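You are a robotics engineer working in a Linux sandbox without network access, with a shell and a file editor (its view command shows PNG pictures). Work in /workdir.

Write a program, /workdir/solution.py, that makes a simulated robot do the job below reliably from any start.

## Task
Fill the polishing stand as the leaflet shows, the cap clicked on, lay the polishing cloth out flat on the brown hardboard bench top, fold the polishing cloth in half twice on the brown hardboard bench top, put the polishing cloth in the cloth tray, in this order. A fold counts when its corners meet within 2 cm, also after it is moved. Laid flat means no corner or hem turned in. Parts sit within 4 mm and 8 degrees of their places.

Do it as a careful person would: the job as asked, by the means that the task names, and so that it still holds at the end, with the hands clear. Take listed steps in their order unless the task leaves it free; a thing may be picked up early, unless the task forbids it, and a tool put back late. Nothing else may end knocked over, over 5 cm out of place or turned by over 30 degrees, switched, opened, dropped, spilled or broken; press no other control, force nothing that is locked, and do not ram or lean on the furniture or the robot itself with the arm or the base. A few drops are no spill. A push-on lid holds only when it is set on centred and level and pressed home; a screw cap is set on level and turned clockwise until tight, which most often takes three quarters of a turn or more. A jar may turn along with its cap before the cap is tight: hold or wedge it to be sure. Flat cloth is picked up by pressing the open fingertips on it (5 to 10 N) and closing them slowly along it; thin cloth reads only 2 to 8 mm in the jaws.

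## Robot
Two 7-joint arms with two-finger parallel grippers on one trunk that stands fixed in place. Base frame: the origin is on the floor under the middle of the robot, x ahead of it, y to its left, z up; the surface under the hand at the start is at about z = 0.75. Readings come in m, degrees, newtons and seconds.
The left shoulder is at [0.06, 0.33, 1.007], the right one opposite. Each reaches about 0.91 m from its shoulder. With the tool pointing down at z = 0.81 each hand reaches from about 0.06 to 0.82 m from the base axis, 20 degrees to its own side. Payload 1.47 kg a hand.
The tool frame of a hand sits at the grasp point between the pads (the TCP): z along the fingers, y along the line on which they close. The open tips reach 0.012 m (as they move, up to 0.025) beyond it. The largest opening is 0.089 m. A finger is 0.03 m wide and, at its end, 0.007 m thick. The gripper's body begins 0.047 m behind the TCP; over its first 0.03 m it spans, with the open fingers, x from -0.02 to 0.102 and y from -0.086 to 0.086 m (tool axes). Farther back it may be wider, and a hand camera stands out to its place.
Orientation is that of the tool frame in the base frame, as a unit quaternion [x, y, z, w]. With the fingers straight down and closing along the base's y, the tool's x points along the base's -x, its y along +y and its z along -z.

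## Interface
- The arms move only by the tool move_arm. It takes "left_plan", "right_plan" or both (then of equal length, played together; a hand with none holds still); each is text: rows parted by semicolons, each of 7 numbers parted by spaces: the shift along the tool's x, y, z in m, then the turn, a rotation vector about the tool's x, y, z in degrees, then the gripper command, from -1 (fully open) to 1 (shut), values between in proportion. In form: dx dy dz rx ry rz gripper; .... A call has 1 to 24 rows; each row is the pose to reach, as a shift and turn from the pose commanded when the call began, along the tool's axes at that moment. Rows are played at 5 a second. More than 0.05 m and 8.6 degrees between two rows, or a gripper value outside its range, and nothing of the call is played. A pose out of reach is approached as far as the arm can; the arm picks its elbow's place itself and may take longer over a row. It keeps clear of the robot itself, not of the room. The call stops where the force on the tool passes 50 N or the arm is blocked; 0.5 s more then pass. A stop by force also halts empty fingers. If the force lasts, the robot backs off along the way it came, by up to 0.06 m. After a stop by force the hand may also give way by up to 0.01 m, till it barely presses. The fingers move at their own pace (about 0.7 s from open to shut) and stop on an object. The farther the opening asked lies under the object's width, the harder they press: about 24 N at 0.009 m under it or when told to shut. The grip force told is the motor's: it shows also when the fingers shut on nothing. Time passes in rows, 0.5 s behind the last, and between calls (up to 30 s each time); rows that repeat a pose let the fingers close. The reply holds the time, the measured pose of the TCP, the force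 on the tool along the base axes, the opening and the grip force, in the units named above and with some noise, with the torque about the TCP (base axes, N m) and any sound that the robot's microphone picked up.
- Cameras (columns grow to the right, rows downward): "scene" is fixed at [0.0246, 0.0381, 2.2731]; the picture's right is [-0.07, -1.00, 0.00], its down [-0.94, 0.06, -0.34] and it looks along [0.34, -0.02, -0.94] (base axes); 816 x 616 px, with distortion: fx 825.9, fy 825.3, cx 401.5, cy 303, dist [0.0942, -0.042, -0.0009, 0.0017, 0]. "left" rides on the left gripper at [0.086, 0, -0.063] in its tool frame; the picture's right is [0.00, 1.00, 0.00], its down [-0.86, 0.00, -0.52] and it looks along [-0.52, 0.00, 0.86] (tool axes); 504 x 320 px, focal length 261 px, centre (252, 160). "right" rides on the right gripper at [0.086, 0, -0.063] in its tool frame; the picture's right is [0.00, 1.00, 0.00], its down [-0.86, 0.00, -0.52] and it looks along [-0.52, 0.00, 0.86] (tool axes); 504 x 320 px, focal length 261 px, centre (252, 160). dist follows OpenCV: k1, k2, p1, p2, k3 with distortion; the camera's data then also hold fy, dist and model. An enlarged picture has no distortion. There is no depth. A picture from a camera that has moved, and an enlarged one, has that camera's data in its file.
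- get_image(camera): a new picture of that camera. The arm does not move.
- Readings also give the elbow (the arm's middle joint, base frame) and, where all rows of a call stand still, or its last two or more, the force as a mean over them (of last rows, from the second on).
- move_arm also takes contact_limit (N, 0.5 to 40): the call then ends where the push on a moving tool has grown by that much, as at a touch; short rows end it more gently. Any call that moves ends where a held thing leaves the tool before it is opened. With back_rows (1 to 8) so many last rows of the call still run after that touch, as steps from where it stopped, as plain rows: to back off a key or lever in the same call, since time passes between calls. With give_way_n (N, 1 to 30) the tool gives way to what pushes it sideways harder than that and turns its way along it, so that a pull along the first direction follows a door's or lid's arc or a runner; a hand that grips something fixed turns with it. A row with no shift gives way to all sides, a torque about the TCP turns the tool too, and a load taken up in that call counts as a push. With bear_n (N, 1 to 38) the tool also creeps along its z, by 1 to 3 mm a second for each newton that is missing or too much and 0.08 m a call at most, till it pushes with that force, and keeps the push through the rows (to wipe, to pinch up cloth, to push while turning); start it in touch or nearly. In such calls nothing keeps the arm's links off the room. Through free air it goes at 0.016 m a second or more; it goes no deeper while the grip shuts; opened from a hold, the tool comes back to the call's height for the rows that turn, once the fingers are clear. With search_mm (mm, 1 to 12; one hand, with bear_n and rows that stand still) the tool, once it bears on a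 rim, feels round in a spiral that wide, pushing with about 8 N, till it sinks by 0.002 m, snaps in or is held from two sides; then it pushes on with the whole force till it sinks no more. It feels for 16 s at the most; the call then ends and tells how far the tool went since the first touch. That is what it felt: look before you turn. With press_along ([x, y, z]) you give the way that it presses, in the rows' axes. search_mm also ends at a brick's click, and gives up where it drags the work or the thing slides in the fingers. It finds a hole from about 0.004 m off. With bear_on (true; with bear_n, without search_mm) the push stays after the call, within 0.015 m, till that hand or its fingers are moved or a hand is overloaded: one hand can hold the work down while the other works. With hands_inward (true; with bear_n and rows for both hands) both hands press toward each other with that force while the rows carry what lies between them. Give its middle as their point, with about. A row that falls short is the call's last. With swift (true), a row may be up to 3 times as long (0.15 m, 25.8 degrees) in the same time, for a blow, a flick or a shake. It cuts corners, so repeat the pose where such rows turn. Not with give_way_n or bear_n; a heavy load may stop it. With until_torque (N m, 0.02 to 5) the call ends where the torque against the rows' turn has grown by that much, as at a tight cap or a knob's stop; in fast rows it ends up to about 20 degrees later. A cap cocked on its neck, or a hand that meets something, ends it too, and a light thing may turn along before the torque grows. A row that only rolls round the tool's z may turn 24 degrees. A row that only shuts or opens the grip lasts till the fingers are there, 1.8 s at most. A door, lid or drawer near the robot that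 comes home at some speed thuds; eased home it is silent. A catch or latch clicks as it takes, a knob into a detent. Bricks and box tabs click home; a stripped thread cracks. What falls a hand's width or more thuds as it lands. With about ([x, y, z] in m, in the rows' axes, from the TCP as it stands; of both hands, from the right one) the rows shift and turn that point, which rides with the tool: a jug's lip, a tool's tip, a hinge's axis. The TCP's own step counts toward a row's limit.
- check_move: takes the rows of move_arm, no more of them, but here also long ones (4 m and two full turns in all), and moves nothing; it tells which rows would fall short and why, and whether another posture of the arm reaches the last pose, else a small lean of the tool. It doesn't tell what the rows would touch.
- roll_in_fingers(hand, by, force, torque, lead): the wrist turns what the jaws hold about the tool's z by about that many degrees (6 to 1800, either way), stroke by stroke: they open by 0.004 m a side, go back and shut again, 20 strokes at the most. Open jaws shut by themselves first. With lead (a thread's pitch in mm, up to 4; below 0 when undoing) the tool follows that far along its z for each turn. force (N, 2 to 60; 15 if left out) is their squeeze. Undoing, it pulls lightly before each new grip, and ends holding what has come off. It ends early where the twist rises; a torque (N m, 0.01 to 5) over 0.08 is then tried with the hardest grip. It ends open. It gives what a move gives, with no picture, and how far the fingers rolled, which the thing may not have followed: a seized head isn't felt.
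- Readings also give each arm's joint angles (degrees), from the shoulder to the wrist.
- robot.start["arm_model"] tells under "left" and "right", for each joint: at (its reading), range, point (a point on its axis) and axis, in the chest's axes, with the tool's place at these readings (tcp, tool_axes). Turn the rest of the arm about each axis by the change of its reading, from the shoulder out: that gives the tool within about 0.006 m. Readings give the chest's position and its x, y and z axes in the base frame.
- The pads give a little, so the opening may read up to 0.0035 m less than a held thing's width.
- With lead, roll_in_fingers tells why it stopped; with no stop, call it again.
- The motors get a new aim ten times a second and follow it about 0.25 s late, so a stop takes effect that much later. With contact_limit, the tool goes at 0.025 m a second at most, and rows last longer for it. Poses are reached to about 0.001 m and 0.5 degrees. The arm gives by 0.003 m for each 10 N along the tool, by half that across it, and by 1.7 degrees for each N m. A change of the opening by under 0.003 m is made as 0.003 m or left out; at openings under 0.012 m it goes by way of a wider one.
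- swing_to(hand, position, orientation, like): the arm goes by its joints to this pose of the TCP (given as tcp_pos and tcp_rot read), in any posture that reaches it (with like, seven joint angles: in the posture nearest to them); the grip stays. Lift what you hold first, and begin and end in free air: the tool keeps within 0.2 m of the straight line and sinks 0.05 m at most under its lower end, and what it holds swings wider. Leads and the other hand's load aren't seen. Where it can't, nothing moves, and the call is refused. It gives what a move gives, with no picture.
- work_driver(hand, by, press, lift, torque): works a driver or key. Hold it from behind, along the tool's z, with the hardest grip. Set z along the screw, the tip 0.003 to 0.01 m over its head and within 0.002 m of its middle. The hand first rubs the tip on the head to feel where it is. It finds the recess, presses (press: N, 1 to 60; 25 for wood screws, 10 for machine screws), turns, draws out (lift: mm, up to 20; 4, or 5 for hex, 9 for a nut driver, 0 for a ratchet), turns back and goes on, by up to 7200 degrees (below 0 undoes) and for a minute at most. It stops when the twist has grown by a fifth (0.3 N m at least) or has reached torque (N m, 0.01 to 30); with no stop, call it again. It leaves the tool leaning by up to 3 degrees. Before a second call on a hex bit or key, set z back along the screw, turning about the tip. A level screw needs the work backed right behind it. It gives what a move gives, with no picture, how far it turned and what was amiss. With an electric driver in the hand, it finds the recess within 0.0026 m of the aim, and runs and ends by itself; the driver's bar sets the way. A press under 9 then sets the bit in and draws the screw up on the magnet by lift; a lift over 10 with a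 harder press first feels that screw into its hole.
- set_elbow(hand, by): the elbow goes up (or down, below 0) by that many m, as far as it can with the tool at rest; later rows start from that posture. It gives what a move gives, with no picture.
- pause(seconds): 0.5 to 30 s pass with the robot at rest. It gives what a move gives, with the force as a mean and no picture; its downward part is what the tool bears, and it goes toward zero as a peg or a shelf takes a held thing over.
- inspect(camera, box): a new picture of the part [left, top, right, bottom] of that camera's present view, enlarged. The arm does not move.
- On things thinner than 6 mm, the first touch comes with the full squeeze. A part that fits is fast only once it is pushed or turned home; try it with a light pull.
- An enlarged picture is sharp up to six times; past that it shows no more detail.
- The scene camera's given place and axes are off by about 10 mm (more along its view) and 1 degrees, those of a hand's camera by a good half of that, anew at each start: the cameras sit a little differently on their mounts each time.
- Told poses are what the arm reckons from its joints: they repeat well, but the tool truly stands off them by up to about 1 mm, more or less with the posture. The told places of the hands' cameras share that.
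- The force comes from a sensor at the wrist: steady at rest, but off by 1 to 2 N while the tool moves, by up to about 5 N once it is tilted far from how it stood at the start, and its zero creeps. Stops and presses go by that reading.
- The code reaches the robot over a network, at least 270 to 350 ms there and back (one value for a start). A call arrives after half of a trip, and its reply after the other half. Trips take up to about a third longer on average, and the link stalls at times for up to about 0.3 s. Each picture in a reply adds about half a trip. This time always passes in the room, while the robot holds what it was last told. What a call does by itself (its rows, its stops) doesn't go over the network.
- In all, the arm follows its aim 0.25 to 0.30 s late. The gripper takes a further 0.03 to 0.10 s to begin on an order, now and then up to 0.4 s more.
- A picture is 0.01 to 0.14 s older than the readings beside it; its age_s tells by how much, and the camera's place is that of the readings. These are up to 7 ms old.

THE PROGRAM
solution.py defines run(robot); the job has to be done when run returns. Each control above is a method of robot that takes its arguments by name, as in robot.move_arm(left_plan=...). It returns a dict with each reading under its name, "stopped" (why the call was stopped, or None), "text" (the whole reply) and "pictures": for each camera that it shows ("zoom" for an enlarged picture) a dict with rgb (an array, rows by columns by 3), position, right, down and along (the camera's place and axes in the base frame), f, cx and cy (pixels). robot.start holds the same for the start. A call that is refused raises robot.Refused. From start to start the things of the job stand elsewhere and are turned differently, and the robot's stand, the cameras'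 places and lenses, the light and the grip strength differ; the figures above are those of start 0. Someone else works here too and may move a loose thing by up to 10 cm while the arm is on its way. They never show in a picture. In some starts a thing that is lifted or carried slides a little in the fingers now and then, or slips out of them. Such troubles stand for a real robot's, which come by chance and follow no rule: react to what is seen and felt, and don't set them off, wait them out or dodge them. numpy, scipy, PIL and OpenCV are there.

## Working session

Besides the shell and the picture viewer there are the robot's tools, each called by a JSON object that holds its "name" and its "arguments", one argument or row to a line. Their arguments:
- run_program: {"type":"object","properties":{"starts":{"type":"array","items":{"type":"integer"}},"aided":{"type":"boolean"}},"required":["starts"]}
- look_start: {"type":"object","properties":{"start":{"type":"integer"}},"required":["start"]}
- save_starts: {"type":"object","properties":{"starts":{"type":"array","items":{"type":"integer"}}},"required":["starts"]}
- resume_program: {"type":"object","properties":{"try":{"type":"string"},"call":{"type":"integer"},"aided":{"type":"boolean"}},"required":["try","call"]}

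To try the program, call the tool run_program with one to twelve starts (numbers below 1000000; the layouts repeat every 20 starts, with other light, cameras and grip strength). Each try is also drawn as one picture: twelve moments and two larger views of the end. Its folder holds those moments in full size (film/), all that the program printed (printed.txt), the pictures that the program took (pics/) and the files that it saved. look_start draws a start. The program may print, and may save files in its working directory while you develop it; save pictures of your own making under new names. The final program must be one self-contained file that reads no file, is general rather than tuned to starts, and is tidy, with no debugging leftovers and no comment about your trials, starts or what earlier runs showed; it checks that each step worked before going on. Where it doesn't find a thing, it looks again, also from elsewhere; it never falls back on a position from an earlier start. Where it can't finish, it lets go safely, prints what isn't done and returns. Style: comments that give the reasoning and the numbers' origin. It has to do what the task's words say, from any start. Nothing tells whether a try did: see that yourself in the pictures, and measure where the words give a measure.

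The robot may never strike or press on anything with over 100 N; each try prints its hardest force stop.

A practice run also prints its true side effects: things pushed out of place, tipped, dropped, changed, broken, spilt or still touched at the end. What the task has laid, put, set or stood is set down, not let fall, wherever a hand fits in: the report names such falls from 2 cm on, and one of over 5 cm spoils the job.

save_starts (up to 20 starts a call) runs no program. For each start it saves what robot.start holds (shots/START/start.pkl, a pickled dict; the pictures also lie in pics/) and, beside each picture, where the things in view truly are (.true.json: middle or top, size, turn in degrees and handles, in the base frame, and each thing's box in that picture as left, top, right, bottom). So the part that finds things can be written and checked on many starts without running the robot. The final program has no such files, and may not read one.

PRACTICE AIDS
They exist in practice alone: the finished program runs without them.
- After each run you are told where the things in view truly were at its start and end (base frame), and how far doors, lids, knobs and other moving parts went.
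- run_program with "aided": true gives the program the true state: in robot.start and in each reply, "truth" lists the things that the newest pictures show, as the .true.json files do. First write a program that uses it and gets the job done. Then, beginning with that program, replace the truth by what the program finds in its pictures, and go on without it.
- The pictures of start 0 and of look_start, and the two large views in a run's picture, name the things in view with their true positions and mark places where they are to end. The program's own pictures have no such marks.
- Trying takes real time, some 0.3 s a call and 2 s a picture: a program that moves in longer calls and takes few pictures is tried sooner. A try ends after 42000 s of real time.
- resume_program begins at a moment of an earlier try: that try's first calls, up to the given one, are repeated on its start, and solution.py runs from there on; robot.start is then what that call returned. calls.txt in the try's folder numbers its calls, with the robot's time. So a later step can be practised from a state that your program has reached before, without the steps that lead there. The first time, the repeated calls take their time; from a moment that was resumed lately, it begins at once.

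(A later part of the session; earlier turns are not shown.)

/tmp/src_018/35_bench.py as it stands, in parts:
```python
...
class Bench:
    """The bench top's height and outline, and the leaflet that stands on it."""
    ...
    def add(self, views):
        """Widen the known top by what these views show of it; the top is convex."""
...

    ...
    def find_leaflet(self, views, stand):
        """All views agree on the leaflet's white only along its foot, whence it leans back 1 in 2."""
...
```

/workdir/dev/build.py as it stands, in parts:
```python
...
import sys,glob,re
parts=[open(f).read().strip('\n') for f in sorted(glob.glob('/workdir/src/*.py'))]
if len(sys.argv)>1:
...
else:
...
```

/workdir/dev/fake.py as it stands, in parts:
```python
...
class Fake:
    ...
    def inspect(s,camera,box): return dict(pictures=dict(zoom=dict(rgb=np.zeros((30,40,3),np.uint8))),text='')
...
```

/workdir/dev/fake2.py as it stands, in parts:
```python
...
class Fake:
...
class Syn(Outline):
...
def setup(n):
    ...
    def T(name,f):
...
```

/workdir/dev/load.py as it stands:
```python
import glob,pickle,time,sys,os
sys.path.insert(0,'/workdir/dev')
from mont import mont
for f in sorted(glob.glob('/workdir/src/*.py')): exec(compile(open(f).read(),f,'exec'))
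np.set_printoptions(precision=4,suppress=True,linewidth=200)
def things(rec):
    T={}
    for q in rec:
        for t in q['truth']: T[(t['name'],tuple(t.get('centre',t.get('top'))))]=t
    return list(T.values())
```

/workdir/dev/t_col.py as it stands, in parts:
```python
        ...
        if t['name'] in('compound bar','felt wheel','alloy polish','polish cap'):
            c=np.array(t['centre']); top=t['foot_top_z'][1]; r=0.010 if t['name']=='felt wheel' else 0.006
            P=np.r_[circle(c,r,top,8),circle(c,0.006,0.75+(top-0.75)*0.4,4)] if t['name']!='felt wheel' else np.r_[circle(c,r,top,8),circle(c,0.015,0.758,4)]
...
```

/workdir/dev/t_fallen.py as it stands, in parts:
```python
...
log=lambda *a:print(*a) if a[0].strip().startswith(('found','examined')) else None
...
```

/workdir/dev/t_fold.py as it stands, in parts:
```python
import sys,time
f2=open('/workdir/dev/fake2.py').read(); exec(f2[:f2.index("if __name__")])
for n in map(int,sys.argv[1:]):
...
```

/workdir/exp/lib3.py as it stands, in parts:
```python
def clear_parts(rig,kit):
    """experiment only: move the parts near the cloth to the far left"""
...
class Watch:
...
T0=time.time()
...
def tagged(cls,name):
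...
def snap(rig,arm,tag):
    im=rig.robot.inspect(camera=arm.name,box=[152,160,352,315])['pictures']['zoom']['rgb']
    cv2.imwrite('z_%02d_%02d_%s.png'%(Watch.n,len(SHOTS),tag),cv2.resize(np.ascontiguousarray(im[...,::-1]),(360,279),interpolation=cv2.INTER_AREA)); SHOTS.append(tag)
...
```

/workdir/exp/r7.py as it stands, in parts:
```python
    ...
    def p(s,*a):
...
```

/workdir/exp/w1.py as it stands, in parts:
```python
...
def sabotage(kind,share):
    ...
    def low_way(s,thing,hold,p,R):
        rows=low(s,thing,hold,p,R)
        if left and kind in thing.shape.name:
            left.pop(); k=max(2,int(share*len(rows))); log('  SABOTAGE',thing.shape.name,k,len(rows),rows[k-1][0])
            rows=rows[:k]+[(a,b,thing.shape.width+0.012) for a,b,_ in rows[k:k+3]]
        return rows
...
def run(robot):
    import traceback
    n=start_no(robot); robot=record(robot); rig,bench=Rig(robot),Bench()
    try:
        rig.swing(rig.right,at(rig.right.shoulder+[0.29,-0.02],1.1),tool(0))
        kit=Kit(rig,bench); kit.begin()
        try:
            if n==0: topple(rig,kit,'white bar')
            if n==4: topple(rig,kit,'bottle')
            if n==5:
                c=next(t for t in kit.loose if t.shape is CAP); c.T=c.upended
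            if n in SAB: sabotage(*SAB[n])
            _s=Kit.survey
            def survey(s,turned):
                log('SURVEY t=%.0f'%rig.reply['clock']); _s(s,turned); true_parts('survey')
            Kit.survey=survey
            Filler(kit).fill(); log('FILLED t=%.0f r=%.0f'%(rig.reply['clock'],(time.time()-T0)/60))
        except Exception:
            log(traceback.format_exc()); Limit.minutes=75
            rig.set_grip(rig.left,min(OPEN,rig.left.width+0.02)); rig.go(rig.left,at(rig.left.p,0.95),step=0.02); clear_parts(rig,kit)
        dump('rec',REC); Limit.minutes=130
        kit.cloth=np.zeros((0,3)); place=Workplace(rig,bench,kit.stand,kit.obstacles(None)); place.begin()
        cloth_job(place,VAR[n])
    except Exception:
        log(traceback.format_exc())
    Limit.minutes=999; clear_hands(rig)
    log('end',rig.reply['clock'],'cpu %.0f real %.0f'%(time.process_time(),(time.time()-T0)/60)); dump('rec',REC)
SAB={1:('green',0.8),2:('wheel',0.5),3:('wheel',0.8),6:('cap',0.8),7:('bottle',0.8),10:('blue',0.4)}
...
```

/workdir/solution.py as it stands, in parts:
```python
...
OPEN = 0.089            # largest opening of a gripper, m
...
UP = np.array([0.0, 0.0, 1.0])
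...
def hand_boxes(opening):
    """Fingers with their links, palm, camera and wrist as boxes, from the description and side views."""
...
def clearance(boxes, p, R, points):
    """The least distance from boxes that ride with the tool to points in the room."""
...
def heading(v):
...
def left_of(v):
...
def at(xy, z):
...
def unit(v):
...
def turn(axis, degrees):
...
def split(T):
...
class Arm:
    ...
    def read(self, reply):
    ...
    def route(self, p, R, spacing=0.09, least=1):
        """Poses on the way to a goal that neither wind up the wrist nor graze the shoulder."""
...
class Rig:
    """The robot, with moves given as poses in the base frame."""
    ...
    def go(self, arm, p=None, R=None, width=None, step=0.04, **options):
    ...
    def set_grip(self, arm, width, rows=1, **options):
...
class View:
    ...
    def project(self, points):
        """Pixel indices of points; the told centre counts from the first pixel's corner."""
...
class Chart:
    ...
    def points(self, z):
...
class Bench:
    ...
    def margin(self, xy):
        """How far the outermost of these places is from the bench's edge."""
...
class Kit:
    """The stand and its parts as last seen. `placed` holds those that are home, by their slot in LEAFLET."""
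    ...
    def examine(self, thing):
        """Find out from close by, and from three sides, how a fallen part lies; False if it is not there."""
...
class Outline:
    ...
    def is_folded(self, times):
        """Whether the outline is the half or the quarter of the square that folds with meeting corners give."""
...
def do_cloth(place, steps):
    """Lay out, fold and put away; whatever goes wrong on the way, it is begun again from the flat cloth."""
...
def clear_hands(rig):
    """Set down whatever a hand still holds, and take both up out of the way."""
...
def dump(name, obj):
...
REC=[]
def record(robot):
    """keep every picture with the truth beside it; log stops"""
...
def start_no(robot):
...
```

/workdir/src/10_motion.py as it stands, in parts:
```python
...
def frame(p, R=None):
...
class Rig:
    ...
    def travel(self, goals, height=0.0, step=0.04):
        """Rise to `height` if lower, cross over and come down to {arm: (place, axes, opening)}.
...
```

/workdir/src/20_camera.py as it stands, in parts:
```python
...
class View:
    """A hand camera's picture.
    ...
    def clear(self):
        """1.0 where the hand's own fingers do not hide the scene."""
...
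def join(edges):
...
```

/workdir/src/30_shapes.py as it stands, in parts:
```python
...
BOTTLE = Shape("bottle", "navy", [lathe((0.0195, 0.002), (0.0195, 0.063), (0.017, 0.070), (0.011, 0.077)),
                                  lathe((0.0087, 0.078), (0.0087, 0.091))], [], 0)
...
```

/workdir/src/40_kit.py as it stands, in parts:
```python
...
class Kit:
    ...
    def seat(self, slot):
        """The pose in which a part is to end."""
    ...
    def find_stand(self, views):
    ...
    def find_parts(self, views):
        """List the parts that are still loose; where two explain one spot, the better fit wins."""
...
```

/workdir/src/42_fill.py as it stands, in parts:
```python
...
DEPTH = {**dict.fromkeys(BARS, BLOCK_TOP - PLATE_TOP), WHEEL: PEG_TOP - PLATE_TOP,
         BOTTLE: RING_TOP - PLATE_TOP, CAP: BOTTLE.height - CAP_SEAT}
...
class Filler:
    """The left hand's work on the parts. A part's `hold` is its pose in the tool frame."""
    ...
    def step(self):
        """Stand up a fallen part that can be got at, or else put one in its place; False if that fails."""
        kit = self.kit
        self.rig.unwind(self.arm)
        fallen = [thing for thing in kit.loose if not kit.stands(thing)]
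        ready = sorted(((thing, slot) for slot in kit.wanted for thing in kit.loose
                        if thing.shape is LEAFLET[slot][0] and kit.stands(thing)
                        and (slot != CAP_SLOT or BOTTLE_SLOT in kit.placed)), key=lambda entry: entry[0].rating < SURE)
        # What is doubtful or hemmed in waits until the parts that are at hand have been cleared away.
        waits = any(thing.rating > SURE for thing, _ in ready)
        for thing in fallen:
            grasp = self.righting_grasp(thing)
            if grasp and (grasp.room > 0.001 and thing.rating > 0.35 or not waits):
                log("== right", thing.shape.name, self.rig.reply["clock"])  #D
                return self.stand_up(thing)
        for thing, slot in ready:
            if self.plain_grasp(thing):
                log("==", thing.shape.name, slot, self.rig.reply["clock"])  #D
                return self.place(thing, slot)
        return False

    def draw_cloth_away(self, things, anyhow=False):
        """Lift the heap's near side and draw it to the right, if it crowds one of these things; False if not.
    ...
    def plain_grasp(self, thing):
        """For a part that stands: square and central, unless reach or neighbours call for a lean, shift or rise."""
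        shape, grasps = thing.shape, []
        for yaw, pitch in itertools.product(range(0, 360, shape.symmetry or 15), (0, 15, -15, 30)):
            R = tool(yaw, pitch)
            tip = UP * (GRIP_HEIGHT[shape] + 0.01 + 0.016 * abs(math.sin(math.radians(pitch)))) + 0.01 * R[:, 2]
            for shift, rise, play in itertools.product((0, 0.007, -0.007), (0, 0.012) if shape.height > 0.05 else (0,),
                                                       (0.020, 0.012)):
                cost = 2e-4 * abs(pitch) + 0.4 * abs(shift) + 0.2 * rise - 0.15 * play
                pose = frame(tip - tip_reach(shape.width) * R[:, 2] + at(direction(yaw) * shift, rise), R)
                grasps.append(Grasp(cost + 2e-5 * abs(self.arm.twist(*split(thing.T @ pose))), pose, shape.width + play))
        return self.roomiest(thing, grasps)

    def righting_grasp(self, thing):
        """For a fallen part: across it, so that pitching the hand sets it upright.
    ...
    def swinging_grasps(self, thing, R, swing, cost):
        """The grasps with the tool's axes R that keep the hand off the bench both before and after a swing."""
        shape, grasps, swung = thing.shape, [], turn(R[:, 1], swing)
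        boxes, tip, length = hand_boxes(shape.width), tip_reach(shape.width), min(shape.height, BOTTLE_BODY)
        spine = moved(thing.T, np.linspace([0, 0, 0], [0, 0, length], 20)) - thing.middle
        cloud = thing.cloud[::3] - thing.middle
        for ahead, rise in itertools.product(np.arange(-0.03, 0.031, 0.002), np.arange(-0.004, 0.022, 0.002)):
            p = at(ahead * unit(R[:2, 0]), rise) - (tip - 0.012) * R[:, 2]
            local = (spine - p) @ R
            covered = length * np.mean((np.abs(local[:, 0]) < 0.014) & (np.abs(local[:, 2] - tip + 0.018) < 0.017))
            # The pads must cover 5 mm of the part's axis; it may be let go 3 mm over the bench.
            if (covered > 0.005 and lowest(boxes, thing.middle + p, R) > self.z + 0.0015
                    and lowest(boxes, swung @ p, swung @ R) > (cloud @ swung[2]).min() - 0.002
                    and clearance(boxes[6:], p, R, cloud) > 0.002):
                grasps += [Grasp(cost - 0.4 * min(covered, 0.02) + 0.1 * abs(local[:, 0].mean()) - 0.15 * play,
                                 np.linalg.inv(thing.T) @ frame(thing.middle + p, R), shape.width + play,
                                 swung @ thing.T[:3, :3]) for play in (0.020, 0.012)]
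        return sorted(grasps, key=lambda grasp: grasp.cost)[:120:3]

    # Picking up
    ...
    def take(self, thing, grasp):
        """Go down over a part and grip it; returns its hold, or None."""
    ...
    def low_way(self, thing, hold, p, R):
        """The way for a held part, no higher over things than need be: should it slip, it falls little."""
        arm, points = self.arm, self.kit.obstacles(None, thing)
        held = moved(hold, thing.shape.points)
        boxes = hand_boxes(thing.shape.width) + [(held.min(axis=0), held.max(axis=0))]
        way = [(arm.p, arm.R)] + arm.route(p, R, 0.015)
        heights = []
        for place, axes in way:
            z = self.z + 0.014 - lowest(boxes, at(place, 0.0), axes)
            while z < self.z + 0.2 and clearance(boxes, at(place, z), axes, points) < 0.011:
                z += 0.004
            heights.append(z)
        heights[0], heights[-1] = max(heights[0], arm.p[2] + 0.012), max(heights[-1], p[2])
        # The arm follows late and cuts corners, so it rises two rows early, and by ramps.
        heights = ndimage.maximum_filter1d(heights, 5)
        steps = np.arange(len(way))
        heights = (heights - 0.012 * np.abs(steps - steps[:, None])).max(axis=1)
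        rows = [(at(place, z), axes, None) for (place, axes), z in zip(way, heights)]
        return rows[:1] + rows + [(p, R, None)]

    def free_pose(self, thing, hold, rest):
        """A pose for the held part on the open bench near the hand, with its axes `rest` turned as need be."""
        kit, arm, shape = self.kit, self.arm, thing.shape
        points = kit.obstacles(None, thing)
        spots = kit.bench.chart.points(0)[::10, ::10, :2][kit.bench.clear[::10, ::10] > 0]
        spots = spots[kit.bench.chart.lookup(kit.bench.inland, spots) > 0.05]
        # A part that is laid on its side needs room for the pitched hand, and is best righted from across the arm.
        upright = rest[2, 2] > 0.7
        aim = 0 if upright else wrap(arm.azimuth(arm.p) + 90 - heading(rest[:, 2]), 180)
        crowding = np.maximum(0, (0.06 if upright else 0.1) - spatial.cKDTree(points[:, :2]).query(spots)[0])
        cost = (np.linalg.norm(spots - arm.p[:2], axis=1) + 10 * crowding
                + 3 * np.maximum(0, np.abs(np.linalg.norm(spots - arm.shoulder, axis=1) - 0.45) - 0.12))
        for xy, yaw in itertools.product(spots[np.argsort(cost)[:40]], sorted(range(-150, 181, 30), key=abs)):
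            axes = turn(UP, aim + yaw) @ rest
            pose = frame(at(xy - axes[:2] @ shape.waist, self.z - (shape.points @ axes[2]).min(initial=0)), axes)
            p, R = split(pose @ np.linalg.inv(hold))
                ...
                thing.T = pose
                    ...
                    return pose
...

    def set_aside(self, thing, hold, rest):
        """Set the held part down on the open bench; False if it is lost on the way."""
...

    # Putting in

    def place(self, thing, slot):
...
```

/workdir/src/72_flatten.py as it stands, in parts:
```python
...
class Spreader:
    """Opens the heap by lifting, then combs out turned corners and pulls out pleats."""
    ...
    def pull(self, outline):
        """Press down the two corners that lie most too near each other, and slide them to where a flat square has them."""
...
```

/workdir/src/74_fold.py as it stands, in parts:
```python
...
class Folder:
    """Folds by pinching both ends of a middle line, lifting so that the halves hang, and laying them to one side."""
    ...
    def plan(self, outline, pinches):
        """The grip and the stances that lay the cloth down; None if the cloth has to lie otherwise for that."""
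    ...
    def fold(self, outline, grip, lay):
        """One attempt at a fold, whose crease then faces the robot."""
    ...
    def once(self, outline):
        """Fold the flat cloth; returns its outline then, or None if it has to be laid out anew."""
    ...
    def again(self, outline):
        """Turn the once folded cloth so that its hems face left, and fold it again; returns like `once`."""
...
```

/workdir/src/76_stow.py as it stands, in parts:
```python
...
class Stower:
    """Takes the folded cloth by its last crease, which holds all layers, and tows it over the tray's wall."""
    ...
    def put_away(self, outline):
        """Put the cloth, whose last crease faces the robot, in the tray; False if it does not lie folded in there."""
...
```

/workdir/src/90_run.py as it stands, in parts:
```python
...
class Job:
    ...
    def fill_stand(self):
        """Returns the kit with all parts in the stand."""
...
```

```bash
cd /workdir && python3 - <<'E'
def sub(f,a,b,n=1):
    s=open('/workdir/src/'+f).read(); assert s.count(a)==n,(f,s.count(a),a[:60]); open('/workdir/src/'+f,'w').write(s.replace(a,b))
sub('42_fill.py','np.arange(-0.03, 0.031, 0.002), np.arange(-0.004','np.arange(-0.044, 0.045, 0.002), np.arange(-0.004')
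sub('42_fill.py','''        return sorted(grasps, key=lambda grasp: grasp.cost)[:120:3]
''','''        grasps.sort(key=lambda grasp: grasp.cost)
        return grasps[:120:3] + grasps[120::7]
''')
sub('42_fill.py','''(0, 0.012) if shape.height > 0.05 else (0,),
                                                       (0.020, 0.012)):''','''(0, 0.012, 0.019) if shape.height > 0.05 else (0,),
                                                       (0.020, 0.012, 0.008)):''')
sub('42_fill.py','''        way = [(arm.p, arm.R)] + arm.route(p, R, 0.015)
        heights = []
''','''        way, heights = self.skirting([(arm.p, arm.R)] + arm.route(p, R, 0.015), points), []
''')
sub('42_fill.py','''    def free_pose(self''','''    def skirting(self, way, points):
        """The way, bowed to one side if that keeps it over bare bench, where a part that slips is easily taken again."""
        arm, ground = self.arm, spatial.cKDTree(points[:, :2])
        places, ways = np.array([place for place, _ in way]), []
        bow = np.outer(np.sin(np.linspace(0, math.pi, len(way))) ** 0.7, at(left_of(unit(places[-1] - places[0])), 0))
        for aside in (0, 0.03, -0.03, 0.06, -0.06, 0.09, -0.09, 0.12, -0.12):
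            xy = (places + aside * bow)[:, :2]
            steps, reach = np.linalg.norm(np.diff(xy, axis=0), axis=1), np.linalg.norm(xy - arm.shoulder, axis=1)
            over = np.clip(1.5 - ground.query(xy[1:])[0] / 0.04, 0, 1)
            if not aside or (self.kit.bench.margin(xy[1:-1] if len(xy) > 2 else xy) > 0.05 and steps.max() < 0.03
                             and min(0.24, *reach[[0, -1]]) <= reach.min() and reach.max() <= max(0.65, *reach[[0, -1]])):
                ways.append((steps @ (1 + 3 * over), aside))
        log("  bow", min(ways))  #D
        return [(place + min(ways)[1] * shift, axes) for (place, axes), shift in zip(way, bow)]

    def free_pose(self''')
sub('42_fill.py','''        grasp = self.righting_grasp(thing)
        hold = self.take(thing, grasp) if grasp else None
        if hold is None:
            return False
        log("  righting''','''        grasp = self.righting_grasp(thing)
        for _ in range(2):
            if grasp and grasp.room < 0.001 and self.make_room(thing, grasp):
                grasp = self.righting_grasp(thing) if self.kit.examine(thing) else None
        hold = self.take(thing, grasp) if grasp else None
        if hold is None:
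            return False
        log("  righting''')
sub('42_fill.py','''    # Putting in
''','''    def make_room(self, thing, grasp):
        """Set aside an upright part that is in the way of a grasp, be it home already; False if none can be taken."""
        kit, (p, R) = self.kit, split(thing.T @ grasp.pose)
        for other in kit.parts:
            if other is thing or other.tilt > 5 or clearance(hand_boxes(grasp.opening), p, R, other.cloud) > 0.002:
                continue
            grip = self.plain_grasp(other)
            log("  make room", other.shape.name, grip and grip.room)  #D
            hold = self.take(other, grip) if grip and grip.room > 0.0005 else None
            if hold is not None:
                kit.loose += [kit.placed.pop(slot) for slot in list(kit.placed) if kit.placed[slot] is other]
                self.rig.go(self.arm, self.arm.p + UP * (DEPTH[other.shape] + 0.005), step=0.008)
                return self.set_aside(other, hold, turn(UP, heading(other.T[:, 0])))
        return False

    # Putting in
''')
E
python3 dev/t_fallen.py 018 7 2 3 2>&1 | grep grasp
cat > exp/w2.py <<'E'
class Late(Exception): pass
class Limit: minutes=55
_play=Rig.play
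def timed_play(s,*a,**k):
    if time.time()-T0>60*Limit.minutes and not Limit.busy: raise Late()
    return _play(s,*a,**k)
Limit.busy=False
Rig.play=timed_play
def true_parts(tag):
    seen={}
    for q in REC[-10:]:
        for t in q['truth']:
            if any(w in t['name'] for w in('bar','wheel','alloy','cap')): seen[t['name'],tuple(t['centre'])]=t
    log('  TRUTH',tag,[(t['name'][-5:],t['centre'],t.get('tilt')) for t in seen.values() if t.get('tilt',0)>3 or t['foot_top_z'][0]<0.756])
def sabotage(kind,share):
    low=Filler.low_way; left=[1]
    def low_way(s,thing,hold,p,R):
        keep=Filler.skirting
        if left and kind in thing.shape.name: Filler.skirting=lambda s,w,p:w
        rows=low(s,thing,hold,p,R); Filler.skirting=keep
        if left and kind in thing.shape.name:
            left.pop(); k=max(2,int(share*len(rows))); log('  SABOTAGE',thing.shape.name,k,len(rows),rows[k-1][0])
            rows=rows[:k]+[(a,b,thing.shape.width+0.012) for a,b,_ in rows[k:k+3]]
        return rows
    Filler.low_way=low_way
def busy(cls,name):
    f=getattr(cls,name)
    def g(s,*a,**k):
        Limit.busy=True
        try: return f(s,*a,**k)
        finally: Limit.busy=False
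    setattr(cls,name,g)
for _c,_n in((Spreader,'spread'),(Spreader,'gather'),(Workplace,'steer'),(Folder,'fold'),(Stower,'stow')): busy(_c,_n)
tagged(Workplace,'swivel')
def hems(c,o,tag):
    """enlarged views of the folded cloth from both cameras, with the truth"""
    rig=c.rig; out=[]
    for a in rig.arms:
        v=o.views[rig.arms.index(a)]; uv=v.project([at(p,c.z) for p in o.box]); lo,hi=uv.min(0)-8,uv.max(0)+8
        pic=rig.robot.inspect(camera=a.name,box=[int(max(0,lo[0])),int(max(0,lo[1])),int(min(503,hi[0])),int(min(319,hi[1]))])['pictures']['zoom']
        out.append(dict(pic=pic,mount=a.mount,bench=a.bench))
    dump('hem_%02d_%s'%(Watch.n,tag),dict(views=out,z=c.z,C=Watch.C,box=o.box,points=o.points))
_watch=watch
def watch(s,o):
    tag=Watch.tag; _watch(s,o)
    if Watch.C is not None and tag in('fold','swivel','stow'):
        D=np.sort(spatial.distance.pdist(Watch.C))*1000
        log('  GAPS',tag,'half',o.is_folded(1),'quarter',o.is_folded(2),D.round())
        if tag!='stow' and o.share<0.62: hems(s,o,tag)
    return o
def run(robot):
    import traceback
    n=start_no(robot); job=Job(record(robot)); rig=job.rig; kits=[]
    _b=Kit.begin
    def begin(s): kits.append(s); _b(s)
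    Kit.begin=begin
    _s=Kit.survey
    def survey(s,turned):
        log('SURVEY t=%.0f'%rig.reply['clock']); _s(s,turned); true_parts('survey'); dump('rec',REC)
    Kit.survey=survey
    if n in SAB: sabotage(*SAB[n])
    try:
        try:
            job.fill_stand(); log('FILLED t=%.0f r=%.0f'%(rig.reply['clock'],(time.time()-T0)/60))
        except Exception:
            log(traceback.format_exc()); Limit.minutes=70
            rig.set_grip(rig.left,min(OPEN,rig.left.width+0.02)); rig.go(rig.left,at(rig.left.p,0.95),step=0.02); clear_parts(rig,kits[0])
        dump('rec',REC); Limit.minutes=LIMIT
        job.do_cloth(kits[0]); log('DONE')
    except Exception:
        log(traceback.format_exc())
    Limit.minutes=999; job.clear_hands()
    log('end',job.done,rig.reply['clock'],'cpu %.0f real %.0f'%(time.process_time(),(time.time()-T0)/60)); dump('rec',REC)
LIMIT=110
SAB={7:('bottle',0.8)}
E
python3 dev/build.py exp/lib3.py exp/w2.py && python3 -m pyflakes solution.py 2>/dev/null | head; cat dev/fake2.py | head -40
```

```text
grasp [0.5259 0.4621 0.8083] [ 0.0506  0.8645 -0.5   ] [ 0.9983 -0.0584  0.    ] room 0.0010748350625402053 cost 0.00957502539925827 axis [0.0582 0.9939 0.0933]
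grasp [0.5286 0.5091 0.7982] [-0.0306 -0.4991 -0.866 ] [ 0.9981 -0.0612  0.    ] room 0.0 cost -0.010833944330385915 axis [0.0611 0.9959 0.0663]
"""kinematic dry run with a synthetic cloth outline: checks planning for every layout"""
import sys,os,pickle,time
exec(open('/workdir/dev/load.py').read())
log=print
from scipy.spatial.transform import Rotation as Ro
class Fake:
    class Refused(Exception): pass
    def __init__(s,n):
        s.start=pickle.load(open('/workdir/shots/%d/start.pkl'%n,'rb')); s.s=dict(s.start); s.s.update(stopped=None,text=''); s.rows=0
    def move_arm(s,**k):
        for a in('left','right'):
            if a+'_plan' in k:
                rows=np.array([[float(x) for x in r.split()] for r in k[a+'_plan'].split(';')]); prev=np.zeros(7)
                for r in rows:
                    assert np.linalg.norm(r[:3]-prev[:3])<=0.05 and np.degrees((Ro.from_rotvec(np.radians(r[3:6]))*Ro.from_rotvec(np.radians(prev[3:6])).inv()).magnitude())<=8.6 and abs(r[6])<=1,(r,prev); prev=r
                R=Ro.from_quat(s.s[a+'_tcp_rot']); s.s[a+'_tcp_pos']=s.s[a+'_tcp_pos']+R.apply(r[:3]); s.s[a+'_tcp_rot']=(R*Ro.from_rotvec(np.radians(r[3:6]))).as_quat()
                s.s[a+'_width']=max(0.005,(1-r[6])/2*0.089)
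        s.rows+=len(rows)+4
        return dict(s.s)
class Syn(Outline):
    def __init__(o,c,hx,hy,yaw):
        ch=Chart(c-0.4,c+0.4,0.001); P=c+rectangle([0,0],hx,hy,0)[:,:2]@turn(UP,yaw)[:2,:2].T
        class V:
            clear=1.0
            def mask(v,k): return 0.0
            def sample(v,im,pts):
                m=cv2.fillConvexPoly(np.zeros(ch.shape,np.float32),(ch.pixel(P)*16).round().astype(np.int32),1,shift=4)
                v.k=getattr(v,'k',0)+1
                return np.ones(ch.shape,np.float32) if v.k==1 else 1-m
        Outline.__init__(o,[V()],ch,0.75)
def setup(n):
    b,t,_=pickle.load(open('/workdir/dev/layouts.pkl','rb'))[n]; b=np.array(b[:2])
    rig=Rig(Fake(n)); bench=Bench(); P=bench.chart.points(0)
    bench.top=((np.abs(P[...,0]-b[0])<0.37)&(np.abs(P[...,1]-b[1])<0.64)).astype(np.uint8); bench.inland=cv2.distanceTransform(np.pad(bench.top,1),cv2.DIST_L2,5)[1:-1,1:-1]*0.002
    stand=Thing(STAND,frame(at(b+[-0.065,0.335],0.75)))
    leaf=np.array([at(b+[0.03+h/2,y],0.75+h) for y in np.linspace(0.07,0.52,45) for h in np.arange(0,0.27,0.01)])
    bench.leaflet=leaf; c=Workplace(rig,bench,stand,np.concatenate([stand.cloud,moved(stand.T@frame(at(RING,0.02)),BOTTLE.cloud),leaf]))
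    global find_fixture
    find_fixture=lambda *a:(frame(at(t['centre'],0.75),turn(UP,t['yaw'])),1.0)
    c.find_tray([]); c.choose_site(); c.in_place=lambda *a:True
```

```bash
cd /workdir && cat > /tmp/t.py <<'E'
src=open('/workdir/dev/fake2.py').read(); exec(src[:src.index("c.in_place=lambda *a:True")]+"c.in_place=lambda *a:True\n    return c\n")
M=[]; log=lambda *a:M.append(' '.join(map(str,a)))
for n in range(0,20):
    c=setup(n); M.clear(); fo=Folder(c); res=[]
    for yaw in (0,20,-20,44):
        o=Syn(c.site+[-0.03,0],0.156,0.156,yaw); res.append(bool(fo.plan(o,FIRST_FOLD)))
    for yaw in (0,9,-9):
        o=Syn(c.site+[0.01,0.01],0.156,0.08,yaw); p=fo.plan(o,SECOND_FOLD); res.append(p and p[0].pitches.tolist())
    if n==0:
        fo.fold(o,*p); seq=[Syn(c.site+[-0.02,0],0.08,0.156,2),Syn(c.site,0.156,0.08,3),Syn(c.site,0.08,0.08,2)]; c.look=lambda:seq.pop(0)
        o=fo.once(Syn(c.site,0.156,0.156,0)); o=fo.again(o); print(o.share)
        c.look_at_tray=lambda:Syn(c.tray.T[:2,3],0.08,0.08,2); seq=[Syn(c.site,0.08,0.08,heading(c.tray.T[:2,3]-c.site))]; print(Stower(c).put_away(o)); Spreader(c).pull(Syn(c.site,0.156,0.149,3)); print(M[-12:])
    print(n,res,[m.split('start')[1][:6] for m in M if 'start' in m][-1:])
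E
python3 /tmp/t.py 2>&1 | cut -c1-700
cat > /tmp/t2.py <<'E'
src=open('/workdir/dev/fake2.py').read(); exec(src[:src.index("class Syn")])
for n in (0,1,2,3,4,5,6,7,8,9,10,11):
    log=lambda *a:None
    d='/workdir/runs/018_start%s/'%n; rec=pickle.load(open(d+'rec.pkl','rb'))
    L=[q for q in rec if q['arm']=='left']; V=[View(q['pic'],L[-1]['mount'],q['w'],L[-1]['bench']) for q in L[:10]]
    rig=Rig(Fake(n)); b=Bench(); kit=Kit(rig,b); kit.find_stand(V); b.add(V); b.find_leaflet(V,kit.stand); kit.find_parts(V)
    M=[]; log=lambda *a:M.append(' '.join(map(str,a)).strip()); f=Filler(kit); f.draw_cloth_away(kit.loose)
    t=next(t for t in kit.loose if t.shape is BOTTLE); g=f.plain_grasp(t); p,R=split(t.T@g.pose); rig.travel({rig.left:(p,R,0.04)}); t0=time.time(); f.low_way(t,np.linalg.inv(g.pose),*split(frame(0.04*UP)@kit.seat(8)@g.pose))
    print(n,len(kit.loose),'%.2f'%min(t.rating for t in kit.loose),[m for m in M if m[:3] in('clo','== ','bow')],'%.1fs'%(time.time()-t0))
E
python3 /tmp/t2.py
```

```text
0.26313897107166334
True
['   laid 0.005 0.005', '   swivelled left 88 [0. 0.] None [0. 0. 0.]', '  fold angle 3 to 0 start 0.190 [-86.9543 -86.9695] [ 24. -12.] [0.5115 0.0722] [ 0.5181 -0.0531]', '   landed l h 18.5 F 0 r h 15.3 F 0', '   pinch l w 5.0 r w 5.0', '   lifted 0.005 0.005', '   taut at 134 pull 0.0 w 5.0 5.0', '   laid 0.005 0.005', '   swivelled left 101 [0. 0.] None [0. 0. 0.]', '  scoop h -3.4 w 5.0', '  trailed None 0.005', '  pull [ 2. 10.] [  3. -10.]']
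0 [True, True, True, True, [-24.0, 12.0], [24.0, -12.0], [-24.0, 12.0]] [' 0.190']
1 [True, True, True, True, [-24.0, 12.0], [24.0, -12.0], [-20.0, 12.0]] [' 0.190']
2 [True, True, True, True, [-24.0, 12.0], [24.0, -12.0], [-24.0, 12.0]] [' 0.190']
3 [True, True, True, True, [-24.0, 12.0], [-24.0, 12.0], [-24.0, 12.0]] [' 0.190']
4 [True, True, True, True, [-24.0, 12.0], [24.0, -12.0], [-24.0, 12.0]] [' 0.190']
5 [True, True, True, True, [-24.0, 12.0], [24.0, -12.0], [24.0, -12.0]] [' 0.190']
6 [True, True, True, False, [-24.0, 12.0], [-24.0, 12.0], [-24.0, 12.0]] [' 0.190']
7 [True, True, True, True, [-24.0, 12.0], [-24.0, 12.0], [-24.0, 12.0]] [' 0.190']
8 [True, True, True, False, [-24.0, 12.0], [-24.0, 12.0], [-24.0, 12.0]] [' 0.190']
9 [True, True, True, True, [24.0, -12.0], [-24.0, 12.0], [24.0, -12.0]] [' 0.190']
10 [True, True, True, True, [-24.0, 12.0], [24.0, -12.0], [-24.0, 12.0]] [' 0.190']
11 [True, True, True, True, [-24.0, 12.0], [24.0, -12.0], [-24.0, 12.0]] [' 0.190']
12 [True, True, True, True, [-24.0, 12.0], [-24.0, 12.0], [-24.0, 12.0]] [' 0.190']
13 [True, True, True, True, [-24.0, 12.0], [24.0, -12.0], [-20.0, 12.0]] [' 0.190']
Traceback (most recent call last):
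  File "/tmp/t.py", line 4, in <module>
    c=setup(n); M.clear(); fo=Folder(c); res=[]
  File "<string>", line 32, in setup
KeyError: 14
0 10 0.80 ['cloth gap 4', '== draw cloth [0.416 0.072] -90', 'bow (np.float64(0.7466162566978277), 0)'] 0.4s
1 10 0.76 ['cloth gap 57', 'bow (np.float64(0.465152140126532), -0.03)'] 0.2s
2 10 0.73 ['cloth gap 26', 'bow (np.float64(1.1083114659798285), 0.03)'] 0.7s
3 10 0.79 ['cloth gap 11', '== draw cloth [0.4   0.152] -45', 'bow (np.float64(1.053163040966549), 0)'] 0.6s
4 10 0.80 ['cloth gap 59', 'bow (np.float64(1.5085543804991908), 0)'] 1.2s
5 10 0.83 ['cloth gap 67', 'bow (np.float64(0.9269877179873479), -0.03)'] 0.5s
6 10 0.80 ['cloth gap 3', '== draw cloth [0.552 0.252] -90', 'bow (np.float64(0.8258120831728314), -0.09)'] 0.3s
7 10 0.70 ['cloth gap 40', 'bow (np.float64(0.7065918947087287), -0.06)'] 0.3s
8 10 0.75 ['cloth gap 5', '== draw cloth [0.56  0.296] 0', 'bow (np.float64(1.1387021794838192), 0)'] 1.2s
9 10 0.82 ['cloth gap 6', '== draw cloth [0.392 0.188] -45', 'bow (np.float64(0.7529686173812521), 0)'] 0.6s
10 10 0.78 ['cloth gap 30', 'bow (np.float64(0.4849108390255202), -0.03)'] 0.3s
11 10 0.79 ['cloth gap 48', 'bow (np.float64(0.5910926499971462), 0)'] 0.5s
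```

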